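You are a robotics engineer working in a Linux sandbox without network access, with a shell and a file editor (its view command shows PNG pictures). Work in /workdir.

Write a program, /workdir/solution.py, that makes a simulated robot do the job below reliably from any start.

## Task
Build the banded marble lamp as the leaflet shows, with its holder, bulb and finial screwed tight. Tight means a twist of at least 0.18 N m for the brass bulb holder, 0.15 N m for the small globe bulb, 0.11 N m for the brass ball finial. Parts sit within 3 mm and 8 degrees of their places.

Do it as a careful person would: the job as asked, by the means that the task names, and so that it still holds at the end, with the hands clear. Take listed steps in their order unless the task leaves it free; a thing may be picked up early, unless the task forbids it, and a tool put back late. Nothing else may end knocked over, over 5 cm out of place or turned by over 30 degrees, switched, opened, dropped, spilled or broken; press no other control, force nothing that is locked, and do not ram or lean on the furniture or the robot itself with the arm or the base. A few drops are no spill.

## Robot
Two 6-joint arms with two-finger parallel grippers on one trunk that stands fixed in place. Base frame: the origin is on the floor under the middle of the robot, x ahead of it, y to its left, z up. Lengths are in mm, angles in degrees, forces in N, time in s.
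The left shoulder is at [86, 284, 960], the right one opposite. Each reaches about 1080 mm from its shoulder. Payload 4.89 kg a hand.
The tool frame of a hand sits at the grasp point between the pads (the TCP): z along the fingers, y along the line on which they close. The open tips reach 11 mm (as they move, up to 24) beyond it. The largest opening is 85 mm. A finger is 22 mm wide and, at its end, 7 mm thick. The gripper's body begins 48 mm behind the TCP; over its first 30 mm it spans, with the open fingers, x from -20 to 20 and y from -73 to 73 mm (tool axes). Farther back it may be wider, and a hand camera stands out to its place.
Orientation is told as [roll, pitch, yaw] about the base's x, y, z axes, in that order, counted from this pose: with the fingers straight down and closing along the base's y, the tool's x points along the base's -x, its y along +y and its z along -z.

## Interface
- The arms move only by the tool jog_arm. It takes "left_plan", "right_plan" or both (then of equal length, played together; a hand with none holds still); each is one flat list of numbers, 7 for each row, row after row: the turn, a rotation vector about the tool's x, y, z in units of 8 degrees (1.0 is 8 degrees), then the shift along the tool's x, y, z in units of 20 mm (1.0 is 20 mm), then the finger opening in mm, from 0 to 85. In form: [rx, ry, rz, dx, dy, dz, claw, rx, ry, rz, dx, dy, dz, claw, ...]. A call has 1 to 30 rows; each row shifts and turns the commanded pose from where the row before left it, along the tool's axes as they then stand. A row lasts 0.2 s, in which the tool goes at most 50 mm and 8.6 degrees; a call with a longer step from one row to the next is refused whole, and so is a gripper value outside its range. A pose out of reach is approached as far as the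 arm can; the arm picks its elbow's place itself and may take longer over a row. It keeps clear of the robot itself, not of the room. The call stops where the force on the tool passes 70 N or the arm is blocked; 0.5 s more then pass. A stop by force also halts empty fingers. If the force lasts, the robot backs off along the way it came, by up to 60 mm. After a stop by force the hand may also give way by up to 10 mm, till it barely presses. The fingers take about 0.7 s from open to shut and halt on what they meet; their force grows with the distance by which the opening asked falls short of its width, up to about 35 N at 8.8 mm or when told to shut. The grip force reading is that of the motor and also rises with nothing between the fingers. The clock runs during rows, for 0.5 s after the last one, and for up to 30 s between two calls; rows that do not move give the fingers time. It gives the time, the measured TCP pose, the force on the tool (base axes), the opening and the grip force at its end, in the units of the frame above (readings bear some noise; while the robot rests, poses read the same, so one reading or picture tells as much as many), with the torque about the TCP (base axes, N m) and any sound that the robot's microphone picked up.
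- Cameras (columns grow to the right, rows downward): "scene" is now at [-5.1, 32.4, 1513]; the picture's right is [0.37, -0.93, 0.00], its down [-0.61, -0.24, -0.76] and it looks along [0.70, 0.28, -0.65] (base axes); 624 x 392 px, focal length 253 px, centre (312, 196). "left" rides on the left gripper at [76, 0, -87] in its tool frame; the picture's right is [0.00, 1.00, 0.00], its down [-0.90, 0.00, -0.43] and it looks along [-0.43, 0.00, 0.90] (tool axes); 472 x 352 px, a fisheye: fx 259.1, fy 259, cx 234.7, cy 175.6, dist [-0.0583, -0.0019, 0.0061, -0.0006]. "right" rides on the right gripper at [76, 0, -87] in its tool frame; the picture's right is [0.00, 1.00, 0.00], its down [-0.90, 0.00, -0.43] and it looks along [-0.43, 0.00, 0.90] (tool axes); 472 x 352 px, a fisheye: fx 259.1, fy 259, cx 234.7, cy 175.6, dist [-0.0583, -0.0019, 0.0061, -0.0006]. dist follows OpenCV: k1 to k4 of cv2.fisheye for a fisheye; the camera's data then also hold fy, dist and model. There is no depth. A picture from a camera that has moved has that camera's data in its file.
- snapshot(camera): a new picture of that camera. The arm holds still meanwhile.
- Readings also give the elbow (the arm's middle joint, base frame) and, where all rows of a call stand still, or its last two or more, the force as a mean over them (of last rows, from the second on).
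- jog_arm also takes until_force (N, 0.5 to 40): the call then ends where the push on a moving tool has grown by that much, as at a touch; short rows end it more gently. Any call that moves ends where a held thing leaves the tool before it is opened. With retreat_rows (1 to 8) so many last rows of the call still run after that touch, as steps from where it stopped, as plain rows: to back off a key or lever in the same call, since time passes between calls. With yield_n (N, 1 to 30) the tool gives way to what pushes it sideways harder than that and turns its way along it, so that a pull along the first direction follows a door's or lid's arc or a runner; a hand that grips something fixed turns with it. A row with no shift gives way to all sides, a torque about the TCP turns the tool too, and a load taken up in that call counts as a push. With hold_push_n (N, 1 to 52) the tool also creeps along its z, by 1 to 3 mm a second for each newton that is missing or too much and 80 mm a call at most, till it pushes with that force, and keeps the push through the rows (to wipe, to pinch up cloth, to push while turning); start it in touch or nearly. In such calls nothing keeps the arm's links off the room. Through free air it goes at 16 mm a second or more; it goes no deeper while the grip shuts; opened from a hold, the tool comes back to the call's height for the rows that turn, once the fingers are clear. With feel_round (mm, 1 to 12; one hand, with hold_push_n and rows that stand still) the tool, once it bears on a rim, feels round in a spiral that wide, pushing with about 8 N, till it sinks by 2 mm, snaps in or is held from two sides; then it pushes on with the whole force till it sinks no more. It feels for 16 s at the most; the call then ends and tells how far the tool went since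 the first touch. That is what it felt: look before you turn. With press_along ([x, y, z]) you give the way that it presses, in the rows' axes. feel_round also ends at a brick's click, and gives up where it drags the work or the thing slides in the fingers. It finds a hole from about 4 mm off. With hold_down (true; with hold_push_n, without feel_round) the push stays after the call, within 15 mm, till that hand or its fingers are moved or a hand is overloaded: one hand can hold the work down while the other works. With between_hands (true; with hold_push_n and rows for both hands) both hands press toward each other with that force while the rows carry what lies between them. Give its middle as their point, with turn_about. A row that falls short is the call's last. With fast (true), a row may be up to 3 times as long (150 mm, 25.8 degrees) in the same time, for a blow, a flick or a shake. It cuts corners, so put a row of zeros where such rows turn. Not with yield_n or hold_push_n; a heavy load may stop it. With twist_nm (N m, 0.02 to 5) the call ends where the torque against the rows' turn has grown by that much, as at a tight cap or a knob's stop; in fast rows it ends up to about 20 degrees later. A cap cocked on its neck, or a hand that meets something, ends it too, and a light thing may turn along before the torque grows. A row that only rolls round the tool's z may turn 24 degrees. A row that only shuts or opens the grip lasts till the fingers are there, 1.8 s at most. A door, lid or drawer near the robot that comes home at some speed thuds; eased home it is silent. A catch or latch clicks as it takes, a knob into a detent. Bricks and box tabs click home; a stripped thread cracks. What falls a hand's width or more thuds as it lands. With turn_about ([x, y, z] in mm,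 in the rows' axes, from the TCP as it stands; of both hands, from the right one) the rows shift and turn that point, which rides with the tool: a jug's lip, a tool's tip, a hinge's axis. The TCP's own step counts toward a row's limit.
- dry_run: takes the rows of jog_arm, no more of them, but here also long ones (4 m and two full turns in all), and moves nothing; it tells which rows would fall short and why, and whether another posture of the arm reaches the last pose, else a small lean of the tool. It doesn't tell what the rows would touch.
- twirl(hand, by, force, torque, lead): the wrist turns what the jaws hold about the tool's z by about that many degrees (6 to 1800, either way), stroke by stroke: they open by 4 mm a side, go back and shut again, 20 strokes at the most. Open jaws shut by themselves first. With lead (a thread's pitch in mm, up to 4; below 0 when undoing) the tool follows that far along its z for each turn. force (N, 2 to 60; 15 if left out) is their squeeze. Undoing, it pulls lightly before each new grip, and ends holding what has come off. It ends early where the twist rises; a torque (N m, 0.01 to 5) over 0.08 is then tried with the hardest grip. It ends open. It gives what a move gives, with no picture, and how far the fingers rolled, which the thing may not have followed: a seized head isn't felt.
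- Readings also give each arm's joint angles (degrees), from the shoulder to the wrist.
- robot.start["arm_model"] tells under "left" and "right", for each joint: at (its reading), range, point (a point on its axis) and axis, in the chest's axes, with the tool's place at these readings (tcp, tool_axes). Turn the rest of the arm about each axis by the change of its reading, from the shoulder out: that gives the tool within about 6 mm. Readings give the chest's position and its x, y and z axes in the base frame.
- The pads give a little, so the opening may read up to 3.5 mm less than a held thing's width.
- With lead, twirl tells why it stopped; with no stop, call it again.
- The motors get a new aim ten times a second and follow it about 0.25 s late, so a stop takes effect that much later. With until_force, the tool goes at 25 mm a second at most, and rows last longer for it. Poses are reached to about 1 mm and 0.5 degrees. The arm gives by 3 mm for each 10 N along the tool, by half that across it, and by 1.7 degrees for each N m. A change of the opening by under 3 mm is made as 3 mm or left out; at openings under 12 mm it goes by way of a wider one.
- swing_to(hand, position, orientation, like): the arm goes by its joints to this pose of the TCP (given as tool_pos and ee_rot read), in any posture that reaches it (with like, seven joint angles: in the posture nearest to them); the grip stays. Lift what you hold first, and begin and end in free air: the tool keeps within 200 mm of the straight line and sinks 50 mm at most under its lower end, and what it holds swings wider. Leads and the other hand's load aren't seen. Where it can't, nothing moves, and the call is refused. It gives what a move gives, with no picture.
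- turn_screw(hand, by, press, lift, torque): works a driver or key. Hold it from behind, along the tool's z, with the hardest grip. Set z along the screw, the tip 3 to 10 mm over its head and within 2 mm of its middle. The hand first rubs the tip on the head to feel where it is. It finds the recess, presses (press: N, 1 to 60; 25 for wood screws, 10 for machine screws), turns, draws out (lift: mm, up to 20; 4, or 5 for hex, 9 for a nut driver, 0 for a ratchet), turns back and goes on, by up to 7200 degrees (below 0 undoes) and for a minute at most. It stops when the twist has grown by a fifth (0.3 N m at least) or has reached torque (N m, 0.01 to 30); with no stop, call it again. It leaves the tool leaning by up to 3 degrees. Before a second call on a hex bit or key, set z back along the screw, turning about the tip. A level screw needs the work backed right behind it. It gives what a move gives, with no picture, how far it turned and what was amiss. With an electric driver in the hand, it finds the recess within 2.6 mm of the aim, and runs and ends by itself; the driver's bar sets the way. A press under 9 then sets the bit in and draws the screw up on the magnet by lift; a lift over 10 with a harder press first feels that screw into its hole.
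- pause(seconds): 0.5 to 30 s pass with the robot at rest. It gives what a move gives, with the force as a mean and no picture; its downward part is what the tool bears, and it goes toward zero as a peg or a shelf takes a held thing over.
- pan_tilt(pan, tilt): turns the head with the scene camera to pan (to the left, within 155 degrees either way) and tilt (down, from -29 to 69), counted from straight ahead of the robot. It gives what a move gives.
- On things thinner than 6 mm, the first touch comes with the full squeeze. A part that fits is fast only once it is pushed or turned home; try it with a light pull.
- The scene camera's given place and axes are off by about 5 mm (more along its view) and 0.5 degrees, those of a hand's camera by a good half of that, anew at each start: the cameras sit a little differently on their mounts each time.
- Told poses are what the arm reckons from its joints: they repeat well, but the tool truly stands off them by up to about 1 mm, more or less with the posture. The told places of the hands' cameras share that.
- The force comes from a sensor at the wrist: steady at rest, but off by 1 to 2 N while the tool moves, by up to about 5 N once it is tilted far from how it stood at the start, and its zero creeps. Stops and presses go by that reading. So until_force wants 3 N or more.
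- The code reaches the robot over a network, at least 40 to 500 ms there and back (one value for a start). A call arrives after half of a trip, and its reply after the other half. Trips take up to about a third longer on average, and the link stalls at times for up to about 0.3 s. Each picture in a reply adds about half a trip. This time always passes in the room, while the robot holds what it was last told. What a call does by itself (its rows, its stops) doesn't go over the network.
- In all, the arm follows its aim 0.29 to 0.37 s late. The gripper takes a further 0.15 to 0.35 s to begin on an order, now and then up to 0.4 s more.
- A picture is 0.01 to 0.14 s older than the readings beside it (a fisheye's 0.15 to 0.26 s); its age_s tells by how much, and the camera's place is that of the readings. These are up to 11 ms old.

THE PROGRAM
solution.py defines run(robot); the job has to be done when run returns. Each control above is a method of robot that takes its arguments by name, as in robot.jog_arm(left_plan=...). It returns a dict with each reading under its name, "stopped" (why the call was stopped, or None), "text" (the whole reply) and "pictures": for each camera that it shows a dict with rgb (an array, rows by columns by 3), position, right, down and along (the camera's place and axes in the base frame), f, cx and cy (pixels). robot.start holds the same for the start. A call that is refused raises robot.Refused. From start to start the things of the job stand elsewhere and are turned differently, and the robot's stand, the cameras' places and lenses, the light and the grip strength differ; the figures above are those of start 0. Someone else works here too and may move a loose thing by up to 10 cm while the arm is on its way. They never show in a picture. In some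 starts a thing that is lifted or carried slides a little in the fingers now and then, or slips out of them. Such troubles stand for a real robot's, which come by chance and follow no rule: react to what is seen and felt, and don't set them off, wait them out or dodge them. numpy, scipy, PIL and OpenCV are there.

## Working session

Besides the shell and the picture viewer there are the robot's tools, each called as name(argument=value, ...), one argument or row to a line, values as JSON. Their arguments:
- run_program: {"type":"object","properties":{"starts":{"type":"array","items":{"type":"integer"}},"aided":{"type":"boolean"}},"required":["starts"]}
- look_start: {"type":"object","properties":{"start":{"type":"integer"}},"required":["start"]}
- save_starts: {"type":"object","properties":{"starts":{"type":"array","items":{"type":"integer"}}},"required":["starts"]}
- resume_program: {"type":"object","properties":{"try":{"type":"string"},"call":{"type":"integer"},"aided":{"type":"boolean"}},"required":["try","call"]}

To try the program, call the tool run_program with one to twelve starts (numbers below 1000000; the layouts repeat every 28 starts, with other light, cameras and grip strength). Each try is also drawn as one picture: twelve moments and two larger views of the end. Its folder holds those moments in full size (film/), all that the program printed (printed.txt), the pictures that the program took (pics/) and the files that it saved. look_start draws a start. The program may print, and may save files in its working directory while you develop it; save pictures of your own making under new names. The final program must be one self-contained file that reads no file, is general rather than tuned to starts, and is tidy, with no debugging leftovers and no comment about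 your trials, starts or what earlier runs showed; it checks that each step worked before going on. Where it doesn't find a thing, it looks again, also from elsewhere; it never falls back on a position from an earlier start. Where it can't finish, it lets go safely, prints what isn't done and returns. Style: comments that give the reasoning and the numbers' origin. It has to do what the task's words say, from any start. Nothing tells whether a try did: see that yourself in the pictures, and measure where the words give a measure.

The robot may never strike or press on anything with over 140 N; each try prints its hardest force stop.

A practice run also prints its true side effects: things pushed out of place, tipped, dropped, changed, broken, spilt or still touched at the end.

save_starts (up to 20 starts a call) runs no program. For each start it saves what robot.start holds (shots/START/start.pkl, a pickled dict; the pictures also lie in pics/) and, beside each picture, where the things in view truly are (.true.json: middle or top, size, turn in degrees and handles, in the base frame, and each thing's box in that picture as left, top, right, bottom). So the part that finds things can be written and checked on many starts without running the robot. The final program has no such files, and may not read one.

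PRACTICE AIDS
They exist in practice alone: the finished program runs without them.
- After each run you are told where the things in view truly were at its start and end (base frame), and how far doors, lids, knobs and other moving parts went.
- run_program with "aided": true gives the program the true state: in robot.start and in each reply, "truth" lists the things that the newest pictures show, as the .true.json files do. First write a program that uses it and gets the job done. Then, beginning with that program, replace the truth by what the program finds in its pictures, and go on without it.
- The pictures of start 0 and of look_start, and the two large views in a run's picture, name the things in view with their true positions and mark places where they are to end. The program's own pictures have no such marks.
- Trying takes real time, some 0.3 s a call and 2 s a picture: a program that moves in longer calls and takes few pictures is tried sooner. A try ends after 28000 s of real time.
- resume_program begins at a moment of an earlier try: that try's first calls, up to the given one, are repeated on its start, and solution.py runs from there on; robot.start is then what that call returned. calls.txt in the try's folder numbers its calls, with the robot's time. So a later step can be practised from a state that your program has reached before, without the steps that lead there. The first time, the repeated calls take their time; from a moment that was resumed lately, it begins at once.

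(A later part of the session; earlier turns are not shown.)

```bash
cd /workdir; cat src/80_shop.py
```

```text
# ======================================================================================
# What the robot knows of the bench, and how it looks at it
# ======================================================================================

# x, y, pitch and yaw of the hand for the overview. Every place within reach is seen from at
# least three sides, and 300 mm over the bench the hand clears all that stands on it at first.
OVERVIEW = {
    'left': [(700, 660, 0, 0), (800, 620, -10, -70), (870, 420, -8, 0), (700, 400, 0, 0), (790, 300, -5, 90),
             (820, 170, -10, -10), (680, 150, 0, 0)],
    'right': [(680, 60, 0, 0), (830, -30, -18, 15), (790, -60, -12, -80), (680, -200, 0, 0), (860, -230, -8, 0),
              (790, -280, 0, 80)],
}
CLOSE_REACHES = (8, 5, 3, 2, 1.2)  # px: a close picture shows the survey's 2 to 3 mm of error larger
PRESENT = 0.3  # close up, a thing in its place scores 0.4 to 0.85, and an empty place under 0.2
FIRM = 0.45  # a part that is held as supposed scores over 0.55
LEANING = (8, 8, 0.7, 1.5, 1.5, 8)  # one picture tells little of height and tilt, so these stay near what is known
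# On the lamp the saddle can turn a little about the rod, and the harp rocks in its sleeves.
PLAY = {'saddle': (0.05, 0.05, 0.02, 0.02, 0.02, 3), 'harp': (0.2, 0.2, 0.02, 1.5, 0.2, 0.2)}


def viewpoints(point, distance, things, count):
    """Poses from which a hand camera sees a point from different sides."""
    options = []
    for side, yaw, lean in itertools.product(SIDES, range(0, 360, 30), (0, 20, 40)):
        outward = unit((point - shoulder(side)) * [1, 1, 0])
        R = turn(cross(outward, UP), lean) @ hand_down(yaw)
        T = pose(point - R @ place(CAMERA, distance * UP), R)
        q, sight = joints(side, T), R @ CAMERA[:3, 2]
        if q is not None and sight[2] < -0.6:
            options.append((strain(q) + lean / 40 + q[0] / 40, side, T, sight))
    chosen = []
    while options and len(chosen) < count:
        # A second picture is worth most from a new direction, and quickest with the same arm.
        options.sort(key=lambda o: o[0] + sum(max(0, 55 - angle(o[3], c[3])) / 12 + (o[1] != c[1]) for c in chosen))
        _, side, T, _ = option = options.pop(0)
        eye = place(T, CAMERA[:3, 3])
        hidden = any(solid.hides(place(inverse(thing.T), [point]), place(inverse(thing.T), eye), 3.0)[0]
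                     for thing in things if np.linalg.norm(thing.middle - point) > 25 for solid in thing.shape.solids)
        # The fingers may open as the hand arrives and shut as it leaves, so nothing may stand between them.
        if not hidden and bench_gap(T, 85) > 55 and all(free(side, T, opening, things, 15) for opening in (85, 45, 0)):
            chosen.append(option)
    return [(side, T) for _, side, T, _ in chosen]


def grooves(holder, view):
    """The ripple in brightness along the holder's upper half less that along its lower half."""
    eye = place(inverse(holder.T), view.T[:3, 3])
    heights = np.arange(5, 35.1, 0.25)
    skin = np.array([15 * heading(bearing(eye) + a) + heights[:, None] * UP for a in range(-50, 51, 10)])
    profile = view.sample(view.rgb.astype(np.float32), view.project(place(holder.T, skin))).mean(-1)
    # The grooves are 3 mm apart, which is 12 samples: the difference of two blurs passes that.
    ripple = abs(cv2.GaussianBlur(profile, (9, 1), 1.5) - cv2.GaussianBlur(profile, (31, 1), 6))
    return ripple[:, (heights > 22) & (heights < 33)].mean() - ripple[:, (heights > 7) & (heights < 18)].mean()


class Workshop:
    def __init__(self, robot):
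        self.link = Link(robot)
        self.arms = {side: Arm(self.link, side) for side in SIDES}
        self.things = []  # all that is known to be on the bench or in a hand
        self.lamp = []  # the foot and the parts fitted to it, in order
        self.bench = None
        self.shunned = []  # poses of the tool at which something went wrong
        self.lost = []  # things that are not where they were, in their last known poses
        self.fruitless = 0  # surveys in a row that left something unfound

    def loose(self, kind=None):
        return [thing for thing in but(self.things, *self.lamp) if kind in (None, thing.kind)]

    def base(self):
        """The frame of the part last fitted, at the height of the foot's underside."""
        return self.lamp[-1].T @ pose(-([0] + [step.seat for step in STEPS])[len(self.lamp) - 1] * UP)

    def travel(self, arm, T):
        load = None if arm.held is None else (arm.held.kind, arm.in_hand)
        way = route(arm.side, arm.tool, T, arm.opening if load is None else arm.width + 4, but(self.things, arm.held),
                    self.arms[OTHER[arm.side]].spine, load)
        self.shunned.append(T)  # till the arm is there
        if way is None:
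            raise Trouble(f'the {arm.side} arm finds no free way')
        arm.follow(way, rest=2)
        self.shunned.pop()

    def park(self, arm):
        if np.linalg.norm(arm.tool[:3, 3] - PARK[arm.side][:3, 3]) > 20:
            self.travel(arm, PARK[arm.side])

    def go(self, arm, T):
        self.park(self.arms[OTHER[arm.side]])
        self.travel(arm, T)

    def views_from(self, poses):
        """Pictures from those of the poses that can be got to."""
        views = []
        for side, T in poses:
            arm = self.arms[side]
            try:
                self.go(arm, T)
            except Trouble:
                continue
            if arm.opening < 85:  # wide open, the fingers hide the least
                arm.fingers(85)
            views.append(arm.look())
        return views

    def overview(self):
        poses = []
        for side in SIDES:
            for x, y, pitch, yaw in OVERVIEW[side]:
                heights = (pose((x, y, TABLE + z), hand_down(yaw, pitch)) for z in (300, 330, 360))
                poses += [(side, T) for T in heights if free(side, T, 85, self.things, 25)][:1]
        return self.views_from(poses)

    def survey(self):
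        """Look the whole bench over: keep what is where it was, and search for the rest."""
        views, first = self.overview(), self.bench is None
        if first:
            calibrate([], views, (5, 4, 2))
        ground = Ground(views)
        if first:
            self.bench = ground.bench
        if len(self.lamp) == 1:  # a bare foot is set up anew, wherever it now stands
            self.lamp = []
        kept = [thing for thing in self.loose() if not thing.doubted and self.still_there(thing, views)]
        self.lost += but(self.loose(), *kept)
        self.things = self.lamp + kept
        if self.lamp:
            self.find_lamp(ground)
        take_stock(ground, self.things, [thing.kind for thing in self.lost if thing.fallen])
        if first:
            calibrate([thing for thing in self.things if thing.kind != 'leaflet'], views, (2, 1.5))
        for kind in missing(self.things):
            self.hunt(kind, ground)
        self.lost = [thing for thing in self.lost if thing.kind in missing(self.things)]
        self.fruitless = self.fruitless + 1 if missing(self.things) else 0

    def still_there(self, thing, views):
        """What no picture shows is taken to be where it was."""
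        before, score = thing.T, settle(thing, views, self.things)
        if score is None or score <= TRUSTED:
            thing.T = before
        return score is None or score > TRUSTED

    def hunt(self, kind, ground):
        """Look closely where a missing thing was last seen, and where the bench shows something unknown."""
        last = of_kind(self.lost, kind)[-1:]
        origin = last[0].middle if last else np.array([800.0, 150, TABLE])
        # A part that falls comes to rest within about 100 mm, unless it rolls.
        places = [(np.linalg.norm((at - origin)[:2]), at, 10) for at in ground.patches(self.things)]
        places += [(130, origin, 100)] * len(last)
        leads, count = [], len(self.things)
        for _, at, within in sorted(places, key=lambda entry: entry[0])[:3 + self.fruitless]:
            # Among so many poses a wrong one may score 0.5, so a weak lead waits for a look of its own.
            leads += self.search(kind, ground, at, within, 0.55)
            if len(self.things) > count:
                return
        lead = max(leads, key=lambda guess: guess.score or 0, default=None)
        if lead and (lead.score or 0) > PRESENT:
            self.search(kind, ground, lead.middle, 10, TRUSTED)
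        due = STEPS[len(self.lamp) - 1]
        if len(self.things) == count and last and self.lamp and kind == due.kind and over_rod(last[0], self.lamp[0], 20):
            self.find_on_lamp(due, best_views(self.lamp[-1], ground.views, 1))

    def search(self, kind, ground, at, within, bar):
        """Take close pictures of a place and try the thing there any way up; returns what was tried."""
        at = np.r_[at[:2], TABLE + 15]
        close = self.views_from(viewpoints(at, 140 + 1.5 * SHAPES[kind].radius, self.things, min(3 + self.fruitless, 6)))
        ground = Ground(ground.views + close)
        guesses = fallen_guesses(ground, self.things, kind, at, within) if kind not in FIXED else []
        guesses += usual_guesses(ground, self.things, [kind])
        for guess in guesses:
            guess.fallen = True
        accept(guesses, ground.views, self.things, bar)
        return guesses

    def find_on_lamp(self, step, views):
        """A part that was let go over the lamp is in its seat, or is held up on a thread or on the rod's shoulder."""
        base = self.base()
        views = views + self.views_from(viewpoints(place(base, (step.rests + 10) * UP), 150 + SHAPES[step.kind].radius, self.things, 2))
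        seated = [Thing(step.kind, shifted(goal, (step.rests - step.seat) * UP)) for goal in step.goals(base)[:2]]
        held_up = [Thing(step.kind, base @ pose(SHOULDER * UP, turn(UP, yaw))) for yaw in range(0, 180, 10) if step.on_rod]
        fit(self.lamp, views, self.things + seated[:1], RESTING, CLOSE_REACHES)
        for trial in seated + held_up:
            trial.score = fit([trial], views, self.things, (0.7, 0.7, 0.3, 0.3, 0.3, 3), CLOSE_REACHES[1:]) or 0
        best = max(seated + held_up, key=lambda trial: trial.score)
        if best.score > 0.2:  # marble on marble, or brass in glare, shows few edges
            best.inspected = True
            self.things.append(best)
            if best in seated and not step.thread:
                self.lamp.append(best)

    def find_lamp(self, ground):
        """The lamp, as far as it is built, is where it was or else where the bench shows a foot."""
        foot = self.lamp[0]
        on_foot = [inverse(foot.T) @ part.T for part in self.lamp]
        guesses = ground.guesses('foot', USUAL_RESTS['foot'], ground.covered(self.loose()), 3)
        places = [foot.T] + [max((guess.T @ pose(R=turn(UP, yaw)) for yaw in SQUARE), key=lambda T: T[:3, 0] @ foot.T[:3, 0])
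                             for guess in guesses]
        trials = [[Thing(part.kind, T @ local) for part, local in zip(self.lamp, on_foot)] for T in places]
        best = max(trials, key=lambda trial: fit(trial, best_views(trial[0], ground.views), trial + self.loose()) or 0)
        for part, found in zip(self.lamp, best):
            part.T = found.T

    def confirm(self, group, views):
        """Correct the place of things that stand together from close pictures, which must show them."""
        before = [thing.T for thing in group]
        if group[0].kind == 'harp':
            self.rock(group[0], views)
        fit(group, views, self.things, RESTING if group[0].level else LEANING, CLOSE_REACHES)
        score = merit(group[0], views, self.things) if len(group) == 1 else support(group, views, self.things)
        if (score or 0) < PRESENT:
            for thing, T in zip(group, before):
                thing.T = T
            raise Trouble(f'the {group[0].kind} is not seen where it was', group[0])
        for i, thing in enumerate(group):
            if i and thing.kind in PLAY:
                fit(group[i:], views, self.things, PLAY[thing.kind], CLOSE_REACHES[1:], thing.T)

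    def rock(self, harp, views):
        """In the stand's wide sockets the harp may have flopped farther than a fit follows thin wire."""
        trials = [Thing('harp', harp.T @ pose(R=turn(X, lean))) for lean in (0, -2, 2, -4, 4)]
        harp.T = max(trials, key=lambda t: fit([t], views, but(self.things, harp), PLAY['harp'], CLOSE_REACHES[1:], t.T) or 0).T

    def vanished(self, view, but_for):
        """Loose things that this picture should show well, and does not."""
        near = [thing for thing in but(self.loose(), *but_for) if thing.kind != 'leaflet' and best_views(thing, [view])
                and np.linalg.norm(thing.middle - view.T[:3, 3]) < 300 + thing.shape.radius]
        shares = [(thing, support([thing], [view], self.things)) for thing in near]
        return [thing for thing, share in shares if share is not None and share < 0.15]

    def inspect(self, thing):
        """Two close pictures settle a part's tilt, and which end of the holder is which."""
        if thing.inspected or thing.level and thing.kind != 'holder':
            return
        views = self.views_from(viewpoints(thing.middle, 175, self.things, 2))
        if not thing.level:
            fit([thing], views, self.things, FREE, CLOSE_REACHES)
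            if thing.kind in BALLS:
                turn_stem(thing, views, self.things)
            if thing.clearance < 2:  # within the fit's error of the bench, so on it
                thing.T = shifted(thing.T, -thing.clearance * UP)
        self.confirm([thing], views)
        if thing.kind == 'holder' and sum(grooves(thing, view) for view in views) < 0:
            thing.T = thing.T @ pose(2 * thing.shape.middle, turn(X, 180))
        thing.inspected = True

    def see_held(self, arm, view):
        """Find how the part lies between the pads. They leave it free to slide along them and to pivot."""
        frame = view.tool @ pose((fingertip(arm.width) - 10) * UP)
        spread = (3, 0.4, 3, 0.3, 1.5, 0.3)
        if arm.held.kind in BALLS:
            # A ball can also swivel, but that shows only from the side: from above it hides its stem.
            swivel = 3 if angle(view.T[:3, 2], -arm.held.T[:3, 2]) > 45 else 0.15
            spread = spread[:3] + (swivel,) * 3
        elif arm.width < 25 and arm.held.kind != 'foot':  # held by a small round hub or sleeve, or by a thin wall
            spread = spread[:3] + (1.5,) * 3
        # A part that slides goes down, mostly along the camera's line of sight, where a fit alone would not follow it.
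        part, others, down = arm.held, but(self.things, arm.held), unit(view.tool[2, 1] * view.tool[:3, 1] - UP)
        most = place(part.T, part.shape.corners)[:, 2].max() - frame[2, 3] + 14
        trials = [Thing(part.kind, shifted(part.T, slide * down)) for slide in np.arange(0, max(most, 1), 4)]
        for trial in trials:
            slid = trial is not trials[0]  # then it may have gone sideways too
            trial.score = (fit([trial], [view], others, spread, (14, 10) * slid + CLOSE_REACHES, frame) or 0) - 0.04 * slid
        best = max(trials, key=lambda trial: trial.score)
        if best.score > PRESENT:
            part.T, arm.in_hand = best.T, inverse(view.tool) @ best.T
        return best.score
```

```bash
cd /workdir; cat src/90_job.py
```

```text
# ======================================================================================
# Building the lamp
# ======================================================================================

SCREWED = ('holder', 'bulb', 'finial')
PATIENCE, MOST_MOVES = 8, 40  # setbacks and moves spent on one step before the robot gives up


def upright(thing):
    return thing.T[2, 2] > 0.9


def reaches(side, point, reserve=0):
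    """Whether the hand gets to a point while pointing straight down."""
    return joints(side, pose(point, hand_down()), -reserve) is not None


def hosts(side, step, base, others, reserve):
    """Whether this arm can fit the step's part to a foot at base."""
    planner = Planner(others, None, step, base, reserve=reserve)
    return any(planner.fitting(side, grip) for grip in grips(Thing(step.kind, base)) if grip.lean in step.leans[:2])


def foreseen(step, site, others):
    """The things as they will be at a later step, when the parts before it have left the bench for the lamp."""
    before = STEPS[:STEPS.index(step)]
    staying = [thing for thing in others if thing.kind != 'foot' and all(thing.kind != done.kind for done in before)]
    return staying + [site] + [Thing(done.kind, goal) for done in before
                               for goal in done.goals(site.T)[:2 if done.kind == 'saddle' else 1]]


def gap_to(site, thing):
    if np.linalg.norm(thing.middle - site.middle) > thing.shape.radius + 170:
        return np.inf
    return site.shape.distance(place(inverse(site.T) @ thing.T, thing.shape.skin)).min()


def in_the_way(site, others, gap=16.0):
    return [thing for thing in others if thing.kind not in FIXED + ('harp',) and gap_to(site, thing) < gap]


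def sites(bench, foot, others, reserve):
    """Poses for the foot, those first that leave room around it and take the fewest extra moves."""
    fixed = [thing for thing in others if thing.kind in FIXED]
    room = room_map(bench, fixed)
    fetchers = {thing: {side for side in SIDES if reaches(side, thing.middle + HOVER * UP)} or set(SIDES) for thing in others}
    options = []
    for T in [foot.T] + [pose((x, y, TABLE)) for x in range(670, 860, 12) for y in range(-300, 350, 12)]:
        site, space = Thing('foot', T), room[cell_on_grid(T[:3, 3])]
        if space < 64 or any(gap_to(site, thing) < 8 for thing in fixed):
            continue
        # The hand is highest with the harp, and for the parts up to the bulb never above 280 mm.
        high, low = ({side for side in SIDES if reaches(side, T[:3, 3] + height * UP, reserve)} for height in (392, 280))
        fitters = {step.kind: high if step.kind in ('harp', 'shade', 'finial') else low for step in STEPS}
        handed_over = [thing.kind for thing in others if thing.kind in fitters and not fetchers[thing] & fitters[thing.kind]]
        if high and 'harp' not in handed_over:  # it stands nowhere but in its stand
            # What lies on its side has to be picked up and stood upright in any case.
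            moves = sum(0.1 if thing.kind in SCREWED else 1 for thing in in_the_way(site, others))
            moves += len(handed_over) + (T is not foot.T) - 0.5 * (len(high) + len(low))
            options.append((moves - min(space, 130) / 25, site, fitters))
    for _, site, fitters in sorted(options, key=lambda option: option[0]):
        staying = but(others, *in_the_way(site, others)) + [site]
        planner = Planner(foreseen(HARP, site, but(staying, *of_kind(staying, 'harp'))), None, HARP, site.T, reserve=reserve)
        if (all(planner.direct(harp) for harp in of_kind(others, 'harp'))
                and all(hosts(side, step, site.T, staying, reserve / 2) for step in STEPS for side in fitters[step.kind])):
            yield site


class Fitter(Workshop):
    def __init__(self, robot):
        super().__init__(robot)
        self.site = None  # the foot, as it is to stand or stands

    def partner(self, step):
        """What this step's part goes onto, and the frame from which its heights count."""
        if step in STEPS:
            return self.lamp, self.base()
        stand = self.loose('stand')
        if not stand:
            raise Trouble('the stand is not to be seen')
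        return stand, stand[0].T @ pose(STOWING[step.kind][1] * X)

    def planner(self, part, step=None, without=(), away=()):
        others, away = but(self.things, part, *without), list(away)
        if self.site is not None:
            away.append((self.site.middle, 190))  # the shade's radius and the hand's
        if step in STEPS[len(self.lamp):]:
            return Planner(others, self.bench, step, self.site.T, away, self.shunned, foreseen(step, self.site, others))
        return Planner(others, self.bench, step, step and self.partner(step)[1], away, self.shunned)

    # ---- single moves, each of which checks that it worked

    def pick(self, arm, part, grip):
        arm.opening = grip.opening
        self.go(arm, hover_over(part.T @ grip.G))
        view = arm.look()
        self.confirm([part], [view])
        for thing in self.vanished(view, [part]):
            raise Trouble(f'the {thing.kind} has been moved', thing)
        T = part.T @ grip.G
        self.shunned.append(T)  # till the part is up
        if arm.feel(between(T, hover_over(T), 20)[0]) > 3 or arm.feel(T) > 1.5:
            raise Trouble(f'the fingers met something at the {part.kind}', part)
        off = (inverse(T) @ arm.tool)[:3, 3] * [1, 0, 1]  # closing centres the part between the pads
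        arm.fingers(0)
        if arm.empty or not grip.width - 4.5 < arm.width < grip.width + 3.5:
            raise Trouble(f'the fingers shut to {arm.width} mm on the {part.kind}', part)
        arm.held, arm.in_hand, arm.source = part, inverse(grip.G @ pose(off)), part.T
        # The foot weighs 9 N and no other part over 3 N: a harder pull would lift what the part is caught on.
        if arm.feel(shifted(arm.tool, 22 * UP), force=25 if part.kind == 'foot' else 9) > 3:
            arm.feel(T)
            self.release(arm)
            raise Trouble(f'the {part.kind} is caught', part)
        self.shunned.pop()
        arm.follow([shifted(arm.tool, (HOVER - 22) * UP)], step=15)

    def release(self, arm):
        arm.held = None
        arm.fingers(opening_for(arm.width))

    def put(self, arm, T):
        """Set the held part down on the bench."""
        part = arm.held
        self.go(arm, hover_over(T @ inverse(arm.in_hand)))
        self.see_held(arm, arm.look())
        tool = T @ inverse(arm.in_hand)
        if arm.feel(shifted(tool, 10 * UP), step=15) < 3:
            arm.feel(shifted(tool, -15 * UP), step=4)
        # An early touch means that the part has slid down in the fingers, or that something is under it.
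        if (part.T - T)[2, 3] > 6 and self.see_held(arm, arm.look()) > FIRM and (part.T - T)[2, 3] > 6:
            self.shunned.append(tool)
            raise Trouble(f'the {part.kind} did not meet the bench where it should')
        self.release(arm)
        part.T, part.level, part.fallen = T, True, False
        arm.follow([hover_over(arm.tool)], step=15, rest=2)
        self.confirm([part], [arm.look()])

    def push(self, arm, part, first, last):
        """Slide a part along the bench with the shut fingers, and see where it has gone."""
        arm.opening = 0
        self.go(arm, backed(first))
        self.confirm([part], [arm.look()])
        self.shunned.append(first)
        if arm.feel(first) < 3:
            arm.feel(last, force=8)
        arm.feel(backed(shifted(arm.tool, 4 * unit((first - last)[:3, 3]))), force=12)
        part.doubted = True
        self.survey()

    def mate(self, arm, step, goal):
        """Lower the held part onto its partner till it is home; returns the pose of its seat."""
        part, on_base = arm.held, inverse(self.partner(step)[1]) @ goal

        def tool_at(height):
            T = shifted(self.partner(step)[1] @ on_base, (height - step.seat) * UP)
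            tool = T @ inverse(arm.in_hand)
            # Twirling turns about the tool's z, so that has to be plumb.
            return turned(tool, align(tool[:3, 2], -UP), T[:3, 3]) if step.thread else tool

        def height():
            return part.T[2, 3] - TABLE

        def sink():
            arm.feel(shifted(arm.tool, (step.rests - 7 - height()) * UP))
            if step.on_rod and step.home < height() < SHOULDER - 10:  # it only rubs
                arm.feel(shifted(arm.tool, (step.rests - 7 - height()) * UP))
            elif not step.on_rod and step.home < height() < step.home + 6:  # it may have slid in the fingers
                self.see_held(arm, arm.look())
            return height() < step.home

        def tap_round():
            for way in circle(5)[[0, 2, 4, 1, 3]]:
                arm.follow([shifted(arm.tool, 4 * UP), shifted(tool_at(height() + 4), step.taps * way)], step=15)
                if sink():
                    return

        for _ in range(3):
            self.go(arm, step.stand_off(tool_at(step.seat), step.halts[0]))
            for halt in step.halts:
                if halt < step.halts[0] and arm.feel(tool_at(halt), step=15) > 3:
                    raise Trouble(f'the {part.kind} met something on its way down')
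                # Part and partner in one picture: what is left of the camera's errors shifts both alike.
                view = arm.look()
                if self.see_held(arm, view) < FIRM:
                    raise Trouble(f'the {part.kind} has shifted in the fingers')
                self.confirm(self.partner(step)[0], [view])
                arm.follow([tool_at(halt)], step=15)
            if step.thread and angle(arm.in_hand[:3, 2], -UP) > 4:
                raise Trouble(f'the {part.kind} sits askew in the fingers')
            for over in (8, 4):  # each short move ends nearer its aim than a long one does
                arm.follow([tool_at(step.meets + over)], step=15)
            stuck_at = np.inf
            while not sink():
                if height() > stuck_at - 2:
                    break
                stuck_at = height()
                tap_round() if step.taps else arm.feel_round()
            else:
                if height() < step.rests - 5:
                    raise Trouble(f'the {part.kind} met nothing', *self.partner(step)[0][:1])
                return self.partner(step)[1] @ on_base
            arm.feel(shifted(arm.tool, (step.halts[0] - height()) * UP), force=12)
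        raise Trouble(f'the {part.kind} does not go on')

    def screw(self, arm, step):
        """Twirl the part till it is tight. The turns that this takes show whether it ran down its thread."""
        part, thread, arm.held = arm.held, step.thread, None
        turns, rolled, torque = 360 * (step.rests - step.seat) / thread.pitch, 0, thread.asked
        for _ in range(8):
            more, stopped = arm.twirl(np.clip(turns + 540 - rolled, 90, 1800), torque, thread.pitch)
            rolled += more
            if stopped and 'torque asked for' in stopped:
                if rolled > 0.6 * turns:
                    return
                break
            if stopped:  # the fingers slip before the twist is reached: a smaller margin has to do
                torque = max(0.85 * torque, 1.3 * thread.needed)
            elif rolled > turns + 700:
                break
        self.unscrew(arm, step, part, rolled)
        raise Trouble(f'the {part.kind} does not run on its thread', part)

    def unscrew(self, arm, step, part, turns):
        """Undo a part; twirl ends holding it once it has come off."""
        rolled = 0
        while rolled < turns + 720 and arm.width > PINCH[part.kind][1] + 3:
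            rolled += max(arm.twirl(-900, 1.5 * step.thread.asked, step.thread.pitch)[0], 300)
        arm.fingers(0)
        arm.held = part

    def attach(self, arm, step, goal):
        part = arm.held
        seat = self.mate(arm, step, goal)
        if step.thread:
            self.screw(arm, step)
            seat = self.base() @ pose(step.seat * UP)
        else:
            self.release(arm)
        part.T, part.level = seat, True
        if step in STEPS:
            self.lamp.append(part)
        arm.follow([backed(arm.tool)], step=15, rest=2)
        view = arm.look()
        self.confirm(self.lamp if step in STEPS else self.partner(step)[0] + [part], [view])
        if step.on_rod and SHOULDER - step.seat < 10:  # too little between seat and shoulder to go by feel alone
            self.things.remove(part)
            self.lost.append(self.lamp.pop())
            self.find_on_lamp(step, [view])

    # ---- setting up

    def set_up_foot(self):
        """Make the next move toward standing the foot where both arms can work on it."""
        if not self.loose('foot'):
            raise Trouble('the foot is not to be seen')
        foot = self.loose('foot')[0]
        others = but(self.things, foot)
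        # The foot never ends exactly where it is put: 12 degrees of the elbow leave 18 mm of reach for that.
        for site in (site for reserve in (12, 4) for site in itertools.islice(sites(self.bench, foot, others, reserve), 12)):
            self.site = site
            for thing in others:
                thing.ready = False
            if self.prepare() or any(self.shift_aside(thing) for thing in in_the_way(site, others)):
                return
            if not in_the_way(site, others, 8) and (site.T is foot.T or self.move_foot(foot, site, others)):
                self.lamp, self.site = [foot], foot
                return
        raise Trouble('there is no place to build the lamp')

    def move_foot(self, foot, site, others):
        """Carry the foot by its rod, under which its weight hangs plumb."""
        ways = []
        for cost, side, grip in self.planner(foot).picks(foot, range(-2, 5)):
            for yaw in SQUARE if can_grip(side, foot, grip, others) else ():
                there = Thing('foot', site.T @ pose(R=turn(UP, yaw)))
                if can_grip(side, there, grip, others):
                    ways.append((cost + strain(joints(side, there.T @ grip.G)) + abs(grip.lean - 1) / 4
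                                 + angle(there.T[:3, 0], foot.T[:3, 0]) / 180, side, grip, there.T))
        if ways:
            _, side, grip, T = min(ways, key=lambda way: way[0])
            self.pick(self.arms[side], foot, grip)
            self.put(self.arms[side], T)
        return bool(ways)

    # ---- fitting the parts

    def begin(self, step, part, regrips):
        """Carry out the first move of a plan with so many regrips, if there is such a plan."""
        plan = lifts_off(part, but(self.things, part)) and self.planner(part, step).plan(part, regrips)
        if plan:
            side, grip, T = plan[0]
            self.pick(self.arms[side], part, grip)
            if regrips:
                self.put(self.arms[side], T)
            else:
                self.attach(self.arms[side], step, T)
        return bool(plan)

    def prepare(self):
        """Regrip early what will need it: a leaning or far-reaching arm needs room that the lamp will take."""
        for step in STEPS[len(self.lamp):]:
            for part in self.loose(step.kind):
                stow = part.kind in STOWING and not upright(part)
                part.ready = part.ready or not stow and bool(self.planner(part, step).direct(part))
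                if not part.ready:
                    self.inspect(part)
                    if any(self.begin(STOWING[part.kind][0], part, regrips - 1) if stow else self.begin(step, part, regrips)
                           for regrips in (1, 2)):
                        return True
        return False

    def advance(self, step):
        """Make the next move toward fitting this step's part."""
        parts = self.loose(step.kind)
        if not parts:
            raise Trouble(f'no {step.kind} is to be seen')
        for part in parts:
            self.inspect(part)
        if step.kind in STOWING and not upright(parts[0]):
            step = STOWING[step.kind][0]
        if not any(self.begin(step, part, regrips) for regrips in range(3) for part in parts):
            self.make_room(step, max(parts, key=lambda part: load_gap(part, but(self.things, part))))

    def make_room(self, step, part):
        """Move a loose neighbour that keeps the hand from a part, or else get the part itself into the open."""
        def is_key(other):
            planner = self.planner(part, step, [other])
            return lifts_off(part, planner.others) and (planner.plan(part, 0) or planner.plan(part, 1))

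        near = [other for other in but(self.loose(), part) if other.kind not in FIXED + ('harp',)
                and np.linalg.norm(other.middle - part.middle) < 130 + other.shape.radius]
        near.sort(key=lambda other: -overlap(part, other))
        for thing in itertools.chain(filter(is_key, near), [part], (other for other in near if overlap(part, other) > -30)):
            if self.shift_aside(thing, [(part.middle, 170)]):
                return
        stowed = part.kind in STOWING and upright(part)  # a push would take the stand along
        for side, first, last in () if stowed else self.planner(part).pushes(part):
            return self.push(self.arms[side], part, first, last)
        raise Trouble(f'no grip on the {step.kind} is free', part)

    def shift_aside(self, thing, away=()):
        """Put a thing elsewhere, upright if that can be had in one move."""
        if not lifts_off(thing, but(self.things, thing)):
            return False
        self.inspect(thing)
        if thing.kind == 'bulb' and not upright(thing) and self.begin(STOWING['bulb'][0], thing, 0):
            return True
        planner = self.planner(thing, away=away)
        for side, grip, there in planner.placings(thing.kind, planner.usable_picks(thing), ways_up(thing), planner.spots(thing)):
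            self.pick(self.arms[side], thing, grip)
            self.put(self.arms[side], there.T)
            return True
        return False

    # ---- when something goes wrong

    def rise(self, arm):
        """Straight up, the way it came down, till the hand and its load are clear of everything."""
        others = but(self.things, arm.held)
        for lift in range(0, 200, 15):
            T = shifted(arm.tool, lift * UP)
            if joints(arm.side, shifted(T, 15 * UP), SLACK) is None:
                break
            load = 30 if arm.held is None else load_gap(Thing(arm.held.kind, T @ arm.in_hand), others)
            if bench_gap(T, arm.width) > 45 and min(load, hand_gap(T, arm.width, others)) > 8:
                break
        if lift:
            arm.feel(T, force=25)

    def set_down(self, arm):
        """Leave what the hand holds where it can be picked up again."""
        part, grip = arm.held, Grip(inverse(arm.in_hand), 0, arm.width)
        planner, picks = self.planner(part), [(0, arm.side, grip)]
        for _, _, there in planner.placings(part.kind, picks, ways_up(Thing(part.kind, arm.source)), planner.spots(part)):
            return self.put(arm, there.T)
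        if part.kind in STOWING and not any(stand.doubted for stand in self.loose('stand')):
            step = STOWING[part.kind][0]
            fitting = self.planner(part, step).fitting(arm.side, grip)
            if fitting:
                return self.attach(arm, step, fitting[1])
        for _, _, there in planner.placings(part.kind, picks, [part.T[2, :3]], planner.spots(part)):
            return self.put(arm, there.T)
        raise Trouble(f'there is no place for the {part.kind}')

    def clear_hands(self):
        for arm in self.arms.values():
            if arm.held is not None and arm.empty:
                self.things.remove(arm.held)
                self.lost.append(arm.held)
                arm.held.fallen, arm.held = True, None
            if arm.held is None and arm.opening == 0:
                self.release(arm)
            self.rise(arm)
            if arm.held is not None:
                self.set_down(arm)

    def next_move(self):
        if not self.lamp:
            self.set_up_foot()
        elif not self.prepare():
            self.advance(STEPS[len(self.lamp) - 1])

    def build(self):
        moves, setbacks, unsure = collections.Counter(), collections.Counter(), True
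        while len(self.lamp) <= len(STEPS) and moves[len(self.lamp)] < MOST_MOVES and setbacks[len(self.lamp)] < PATIENCE:
            moves[len(self.lamp)] += 1
            try:
                if unsure:
                    self.clear_hands()
                    self.survey()
                    unsure = False
                else:
                    self.next_move()
            except Trouble as trouble:
                print(f'{trouble}; looking again')
                setbacks[len(self.lamp)] += 1
                unsure = True
        self.finish()

    def retire(self, arm):
        if arm.held is not None:  # no better place was found: it is lowered onto whatever is under it
            arm.feel(shifted(arm.tool, (TABLE - arm.tool[2, 3]) * UP))
            self.release(arm)
            self.rise(arm)
        self.park(arm)

    def finish(self):
        for action in [self.clear_hands] + [functools.partial(self.retire, arm) for arm in self.arms.values()]:
            try:
                action()
            except Trouble as trouble:
                print(trouble)
        undone = [step.kind for step in STEPS[max(len(self.lamp) - 1, 0):]]
        print('not fitted: ' + ', '.join(undone) if undone else 'the lamp is built, and holder, bulb and finial are tight')


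def run(robot):
    Fitter(robot).build()
```

```bash
cd /workdir; cat src/70_plan.py
```

```text
# ======================================================================================
# Choosing grips, and regrips where one grip cannot both pick a part up and fit it
# ======================================================================================

FIXED = ('leaflet', 'peg board', 'stand')  # these are to stay where they are
LEAN = 90 / 7  # grips are tried in steps of this about the line on which the fingers close
HOVER = 55.0  # height of the last look over a grip: the fingertips then clear all small parts


class Thread:
    """needed is the task's twist. More is asked, but well under what makes the fingers slip or the foot spin."""

    def __init__(self, pitch, needed, asked):
        self.pitch, self.needed, self.asked = pitch, needed, asked


class Step:
    """One picture of the leaflet. Heights are those of the part's underside over the foot's.

    seat: where it ends; meets: where it first touches its partner; rests: where it lies on its
    thread, unscrewed; clears: from where on it can move sideways. leans: the usable grips, best
    first. aside: how far it is held back so that the camera sees the partner past it. taps: where
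    rubbing would drag the partner along, the hole is searched for by taps this far round the aim.
    """

    def __init__(self, kind, seat, meets, leans, yaws, aside=0.0, clears=None, rests=None, thread=None, taps=None):
        self.kind, self.seat, self.meets, self.leans, self.yaws, self.aside = kind, seat, meets, leans, yaws, aside
        self.rests, self.thread, self.taps = seat if rests is None else rests, thread, taps
        # The heights from which the robot looks: when it arrives, and last before the part meets its partner.
        self.halts = [height + 18 for height in (clears, meets) if height]
        self.on_rod = seat < SHOULDER and meets == ROD_TOP
        # A part is home once it is nearer its rest than the last ledge that could hold it up. Far down
        # the square rod nothing can, and a part that seems higher has only slid in the fingers.
        self.home = self.rests + (min(20.0, (SHOULDER - seat) / 3) if self.on_rod else min(5.0, (meets - self.rests) / 2))

    def goals(self, base):
        return [base @ pose(self.seat * UP, turn(UP, yaw)) for yaw in self.yaws]

    def stand_off(self, seated, height):
        """The tool's pose for a look before fitting, from its pose with the part seated."""
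        return shifted(seated, (height - self.seat) * UP - self.aside * unit(seated[:3, 0] * [1, 1, 0]))


SQUARE, ROUND = range(0, 360, 90), range(0, 360, 30)
# On the rod the hand leans by 39 degrees or more: the rod then passes the palm, and the camera
# looks straight down on the part. For the lowest block it leans more, to keep the camera off the rod.
STEPS = [
    Step('short block', 26, ROD_TOP, (3, 4), SQUARE, 50),
    Step('band', 58, ROD_TOP, (3, 4), SQUARE, 42),
    Step('thin block', 64, ROD_TOP, (3, 4), SQUARE, 42),
    Step('band', 76, ROD_TOP, (3, 4), SQUARE, 42),
    Step('thin block', 82, ROD_TOP, (3, 4), SQUARE, 42),
    Step('band', 94, ROD_TOP, (3, 4, 2), SQUARE, 42),
    Step('tall block', 100, ROD_TOP, (3, 4, 2), SQUARE, 55),
    Step('saddle', 144, ROD_TOP, (0, 1, 2, -1), SQUARE, 50, taps=1.0),
    Step('holder', 150, ROD_TOP, (0,), ROUND, 25, rests=157.5, thread=Thread(1.5, 0.18, 0.27)),
    # The bulb's twist passes through the holder, so that it draws that up once more.
    Step('bulb', 168, 190, (0,), ROUND, 25, rests=178.5, thread=Thread(3.0, 0.15, 0.33)),
    Step('harp', 150, 168, (0,), (0, 180), clears=249),
    Step('shade', 166, 181, (0, 1, -1, 2), range(30, 390, 60), clears=280, taps=2.0),
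    Step('finial', 268.5, 280, (0,), ROUND, 25, rests=275, thread=Thread(1.0, 0.11, 0.19), taps=2.0),
]

HARP = STEPS[-3]

# The bulb and the harp do not stand by themselves; the stand holds them upright, at these places on it.
# In its spare cup the bulb waits while the hand changes to a grip from above.
STOWING = {
    'bulb': (Step('bulb', STAND_SEAT, 30, (-3, 4, 3, -4, 5, -2, 2), ROUND), CUP_X),
    'harp': (Step('harp', STAND_SEAT, 30, (3, 4, -3, -4), (0, 180)), SOCKET_X),
}

# Where each part is pinched: the height on its axis, and its width there.
PINCH = {'foot': (125, 12), 'short block': (26, 48), 'band': (3, 43), 'thin block': (6, 40), 'tall block': (33, 52),
         'saddle': (3, 32), 'holder': (30, 30), 'bulb': (GLOBE, 45), 'finial': (KNOB, 27), 'harp': (110, 21), 'shade': (99, 4)}
SLEEVES = np.array([(x, 0, SLEEVE_TOP - 6) for x in (-SLEEVE_X, SLEEVE_X)])


def pinches(kind, up):
    """Where a part is held for fitting: points, closing directions and widths. All is in the part's frame."""
    centre, width = PINCH[kind][0] * UP, PINCH[kind][1]
    if kind == 'shade':  # by its wall, clear of the spokes
        return [(centre + SHADE_RADIUS * heading(a), heading(a), width) for a in range(0, 360, 20) if a % 120]
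    if kind == 'harp':  # off square, so that the camera sees both legs; lying, by its stud
        return [(centre, heading(a), width) for a in (65, 115)] if abs(up[2]) > 0.8 else [((HARP_TOP - 2) * UP, X, 6)]
    if kind in ('holder', 'bulb', 'finial'):
        if abs(up[2]) > 0.8:
            return [(centre, heading(a), width) for a in range(0, 180, 30)]
        return [(20 * UP if kind == 'holder' else centre, unit(cross(up, UP)), width)]
    if kind == 'saddle':  # by its plate, or by a sleeve in such a way that its weight cannot swing it
        return [(centre, Y, width)] + [(sleeve, X, 12) for sleeve in SLEEVES if up[2] > 0.6]
    return [(centre, direction, width) for direction in (X, Y)]


def spare_pinches(kind, up):
    """More places, good only for fetching a part from where it is hard to get at."""
    shape, lying = SHAPES[kind], abs(up[2]) < 0.6
    if kind == 'saddle' and lying:  # by the faces of its plate
        return [(np.array([0, 10 * np.sign(up[1]), SADDLE_PLATE / 2]), UP, SADDLE_PLATE)]
    if kind == 'saddle' and up[2] > 0:
        return [(sleeve, Y, 12) for sleeve in SLEEVES]
    if kind == 'shade':  # less deep, so that the hand can lean farther
        return [(centre + 9 * UP, direction, width) for centre, direction, width in pinches(kind, up)]
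    if lying and kind not in ('foot', 'harp'):  # from end to end
        along = unit(UP - up[2] * up)
        low, high = np.sort(shape.corners @ along)[[0, -1]]
        return [(shape.middle + ((low + high) / 2 - shape.middle @ along) * along, along, high - low)]
    return []


def opening_for(width):
    """7 mm to spare on each side; under 12 mm the fingers would go by way of a wider opening."""
    return min(85.0, max(width + 14, 24))


class Grip:
    def __init__(self, G, lean, width):
        self.G, self.width = G, width  # G: the tool's pose in the part's frame
        self.lean = lean  # in steps from the part's axis; None for a grip that serves no fitting
        self.opening = opening_for(width)


def grips(thing):
    return grips_for(thing.kind, tuple(thing.T[2, :3].round(3)), thing.kind == 'band' and abs(thing.T[2, 3] - TABLE - PEG_SEAT) < 3)


@functools.lru_cache(64)
def grips_for(kind, up, on_peg):
    """Grips from above the bench, each as deep as the part's underside allows."""
    shape, up, found = SHAPES[kind], unit(up), []
    # A plate that leans on something is gripped above its own underside, whatever is beneath it.
    normal = np.sign(up[2]) * UP if abs(up[2]) > 0.75 else up
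    across = np.arange(0, 45, 0.5)
    for spare, (centre, line_of_closing, width) in ([(False, pinch) for pinch in pinches(kind, up)]
                                                    + [(True, pinch) for pinch in spare_pinches(kind, up)]):
        # The pads stay above the bench, and above whatever of the part would be in their way when it stands.
        floors = [(normal, (shape.corners @ normal).min() + 1.5), (UP, 1.5)]
        if on_peg:  # there is room below
            floors = [(UP, -3.0)] * 2
        elif kind == 'harp' and width < 10:
            floors[1] = UP, HARP_HUB[1] + 1.5
        elif kind == 'saddle' and width == 12:
            floors[1] = UP, SADDLE_PLATE + 2
        tip = fingertip(width)
        pad = np.array([(x, 0, tip - z) for x in (-PAD_HALF, 0, PAD_HALF) for z in (0, 8, 18, PAD_LENGTH)])
        for axis, lean in itertools.product((line_of_closing, -line_of_closing), range(-13, 15)):
            down = unit(axis * (axis @ up) - up) if abs(axis[2]) > 0.5 else -UP
            R = turn(axis, lean * LEAN) @ np.column_stack([cross(axis, down), axis, down])
            if abs(axis @ up) > 0.6 or R[:, 2] @ up > -0.42:
                continue
            G = pose(centre - (tip - 10) * R[:, 2], R)
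            for direction, floor in floors[:2 if R[2, 2] < -0.42 else 1]:
                G = shifted(G, max(0, floor - (place(G, pad) @ direction).min()) * direction)
            widest = width
            if kind in ('short block', 'tall block') and not spare:  # tapered: the widest place under the pad counts
                inside = shape.distance((place(G, pad)[:, None] + across[:, None] * axis).reshape(-1, 3)) < 0
                widest = 2 * across[inside.reshape(len(pad), -1).any(0)].max(initial=0)
            found.append(Grip(G, None if spare else lean, widest))
    return found


def hover_over(T):
    """Above a gripping pose, along the pads."""
    return shifted(T, HOVER * unit(UP - T[2, 1] * T[:3, 1]))


def but(things, *left_out):
    return [thing for thing in things if thing not in left_out]


def can_grip(side, thing, grip, others, margin=2.5):
    """Whether the open hand gets to a part and away again, there where the part lies."""
    T = thing.T @ grip.G
    if joints(side, hover_over(T)) is None or not free(side, T, grip.opening, others + [thing], 0.5):
        return False
    # What a part rests on is as well known as the part itself, and needs no margin.
    near = [other for other in others if overlap(thing, other) < (-12 if (thing.kind, other.kind) == ('band', 'peg board') else -2)]
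    return all(free(side, pose_, grip.opening, near, margin) for pose_ in [T] + between(T, hover_over(T), 28))


def over_rod(thing, foot, within):
    return np.linalg.norm((thing.T - foot.T)[:2, 3]) < within


def lifts_off(thing, others):
    """Whether nothing lies on the part."""
    others = [other for other in others if other.kind not in FIXED]
    return all(overlap(Thing(thing.kind, shifted(thing.T, lift * UP)), other) < 2.5
               for other in others for lift in (6, 12, 20) if other.kind != 'foot' or not over_rod(thing, other, 5))


class Planner:
    """Plans for one part among the other things. A plan is a list of (side, grip, where it is put)."""

    def __init__(self, others, bench, step=None, base=None, away=(), shunned=(), later=None, reserve=0):
        self.others, self.bench, self.step, self.base = others, bench, step, base
        self.later = others if later is None else later  # the other things by the time that the part is fitted
        self.shunned = shunned  # poses of the tool at which something went wrong
        self.reserve = reserve  # degrees that every joint keeps in hand, beyond the usual slack
        # Points, and how far from them things had better be put down.
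        self.away = list(away) + [(T[:3, 3], 60) for T in shunned]
        self.fittings, self.last_spots = {}, None

    def qualms(self, T):
        """A cost for trying again what has gone wrong at this pose or just over it."""
        return 4 * sum(np.allclose(T[:3, 3], S[:3, 3], atol=HOVER + 10) and askew(T, S) < 10 for S in self.shunned)

    def picks(self, thing, leans=None):
        """Reachable grips with their cost, cheapest first; clearance is checked when they are drawn."""
        options = []
        for grip in grips(thing):
            for side in SIDES if leans is None or grip.lean in leans else ():
                T = thing.T @ grip.G
                q = joints(side, T)
                if q is not None and joints(side, hover_over(T), -self.reserve) is not None:
                    # With the camera under the hand, or the hand very flat, there is little to see by.
                    awkward = int(T[2, 0] < -0.1) + int(T[2, 2] > -0.6) + 1.5 * (grip.lean is None)
                    shallow = 2 * (thing.kind == 'saddle' and grip.width > 12)  # the pads get only 4 mm of its plate
                    options.append((strain(q) + awkward + shallow + self.qualms(T), side, grip))
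        return sorted(options, key=lambda option: option[0])

    def fitting(self, side, grip):
        """The best of the part's equivalent goals for this grip, with its cost."""
        key = side, grip.G.round(1).tobytes()
        if key not in self.fittings:
            step, options = self.step, []
            for goal in step.goals(self.base):
                T = goal @ grip.G
                poses = [T, backed(T), shifted(T, (step.halts[0] - step.seat) * UP), step.stand_off(T, step.halts[0])]
                angles = [joints(side, pose_, -self.reserve) for pose_ in poses]
                if all(q is not None for q in angles):
                    # Twirling needs room for the roll to go either way.
                    roll = abs(angles[0][5]) / 60 if step.yaws is ROUND else 0
                    options.append((max(map(strain, angles)) + roll + self.qualms(poses[-1]), goal, poses))
            self.fittings[key] = next(((cost, goal) for cost, goal, poses in sorted(options, key=lambda o: o[0])
                                       if all(free(side, T, grip.opening, self.later, 0.5) for T in poses)), None)
        return self.fittings[key]

    def direct(self, thing):
        best = np.inf, None
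        for cost, side, grip in self.picks(thing, self.step.leans):
            cost += 0.7 * self.step.leans.index(grip.lean)
            if cost < best[0] and can_grip(side, thing, grip, self.later) and self.fitting(side, grip):
                more, goal = self.fitting(side, grip)
                best = min(best, (cost + more, [(side, grip, goal)]), key=lambda option: option[0])
        return best[1]

    def spots(self, thing):
        """Open places on the bench, those within easy reach of both arms first."""
        room = room_map(self.bench, self.others + self.later)
        cells = np.argwhere(room[::4, ::4] > min(thing.shape.radius, SHADE_RADIUS) + 18) * 4
        places = np.column_stack([GRID_LOW + CELL * cells, np.zeros(len(cells))])
        reach = np.sort([np.linalg.norm((places - shoulder(side))[:, :2], axis=1) for side in SIDES], axis=0)
        worth = np.minimum(room[tuple(cells.T)], 120) - np.maximum(reach[0] - 800, 0) - 0.25 * np.maximum(reach[1] - 840, 0)
        for point, distance in self.away:
            worth -= 3 * np.maximum(distance - np.linalg.norm((places - point)[:, :2], axis=1), 0)
        found = []
        while len(found) < 16 and worth.max(initial=-np.inf) > -300:
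            found.append(places[worth.argmax()])
            worth[np.linalg.norm(places - found[-1], axis=1) < 70] = -np.inf
        return found

    def usable_picks(self, thing):
        return [(cost, side, grip) for cost, side, grip in self.picks(thing) if can_grip(side, thing, grip, self.others)]

    def placings(self, kind, picks, ups, spots):
        """For each spot, a way to put the part there by one of the picks, with one of the given sides up."""
        for up in ups:
            rest, options = Rest(kind, up, 360).T, []
            for cost, side, grip in picks:
                tool = rest @ grip.G
                if abs(tool[2, 1]) < 0.3 and tool[2, 2] < -0.42 and bench_gap(tool, grip.opening) > 0.5:
                    options.append((cost + 2 * (1 + tool[2, 2]) + (tool[2, 0] < -0.1), side, grip))
            options.sort(key=lambda option: option[0])
            options = [option for side in SIDES for option in [option for option in options if option[1] == side][:4]]
            options.sort(key=lambda option: option[0])
            for spot in spots:
                for off, (_, side, grip) in itertools.product((0, 45, -45, 90, -90, 135, -135, 180), options):
                    yaw = bearing(spot - shoulder(side)) + off + 20 - bearing(cross(UP, (rest @ grip.G)[:3, 1]))
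                    there = Thing(kind, shifted(turned(rest, turn(UP, yaw), np.zeros(3)), spot))
                    T = there.T @ grip.G
                    if joints(side, backed(T)) is not None and not self.qualms(T) and can_grip(side, there, grip, self.others, 8):
                        yield side, grip, there
                        break

    def pushes(self, thing):
        """Ways to push a part to where it can be gripped: the side, and the shut hand's first and last pose."""
        edge, ends = room_map(self.bench, []), []
        squeeze = min(load_gap(thing, self.others), 0) - 1.5  # it may touch, or seem to cut into, what it lies against
        for way in map(heading, range(0, 360, 20)):
            for far in range(15, 125, 15):
                there = Thing(thing.kind, shifted(thing.T, far * way))
                gap = load_gap(there, self.others)
                if gap < squeeze or edge[cell_on_grid(there.middle)] < thing.shape.radius + 10:
                    break
                if far % 30 == 0:
                    ends.append((far / 6 - gap, way, far, there))
        lowest = max(thing.clearance, 0) + 2.5
        hands = [turn(heading(toward), lean) @ hand_down(yaw) for lean in (0, 25, 50) for toward in range(0, 360 if lean else 1, 45)
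                 for yaw in range(0, 360, 45)]
        for _, way, far, there in sorted(ends, key=lambda end: end[0])[:14]:
            if not any(can_grip(side, there, grip, self.others) for _, side, grip in self.picks(there)):
                continue
            for R, side in itertools.product(hands, SIDES):
                T = pose(thing.middle - fingertip(0) * R[:, 2], R)
                T = shifted(T, (lowest - bench_gap(T, 0)) * UP)
                behind = between(T, shifted(T, -110 * way), 5) if joints(side, T) is not None else ()
                for first in itertools.islice((T for T in behind if hand_gap(T, 0, [thing]) > 5), 1):
                    last = shifted(first, (far + 6) * way)
                    if (not self.qualms(first) and all(free(side, T, 0, self.others, 2) for T in [first] + between(first, last, 25))
                            and all(free(side, backed(T), 0, self.others, 6) for T in (first, last))):
                        yield side, first, last

    def plan(self, thing, regrips):
        if not regrips:
            return self.direct(thing)
        picks = self.usable_picks(thing)
        if picks and self.last_spots is None:
            # The last regrip is worth trying only where the upright part can then be had for fitting.
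            self.last_spots = list(itertools.islice((spot for spot in self.spots(thing) if thing.kind in STOWING
                                                     or self.direct(Thing(thing.kind, pose(spot + TABLE * UP)))), 6))
        if picks and self.last_spots:
            ups, spots = (ways_up(thing), self.spots(thing)[:6]) if regrips > 1 else (ways_up(thing)[:1], self.last_spots)
            for side, grip, there in self.placings(thing.kind, picks, ups, spots):
                rest = self.plan(there, regrips - 1)
                if rest:
                    return [(side, grip, there.T)] + rest
        return None


def ways_up(thing):
    """The sides of a part that can be up when it is put down: upright first, then on the way to that."""
    upright = [] if thing.kind in STOWING else [UP]
    if thing.kind not in ON_ITS_SIDE:
        return upright
    across = {'saddle': (0, 180), 'harp': (90, 270), 'short block': SQUARE, 'tall block': SQUARE}
    return upright + [tipped(ON_ITS_SIDE[thing.kind], heading(yaw)) for yaw in across.get(thing.kind, [bearing(thing.T[2, :3])])]


def room_map(bench, things):
    """For each cell, the distance to the nearest thing or to the bench's edge."""
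    bare = bench.copy()
    for thing in things:
        cv2.fillConvexPoly(bare, footprint(thing), 0)
    return CELL * cv2.distanceTransform(bare, cv2.DIST_L2, 5)
```

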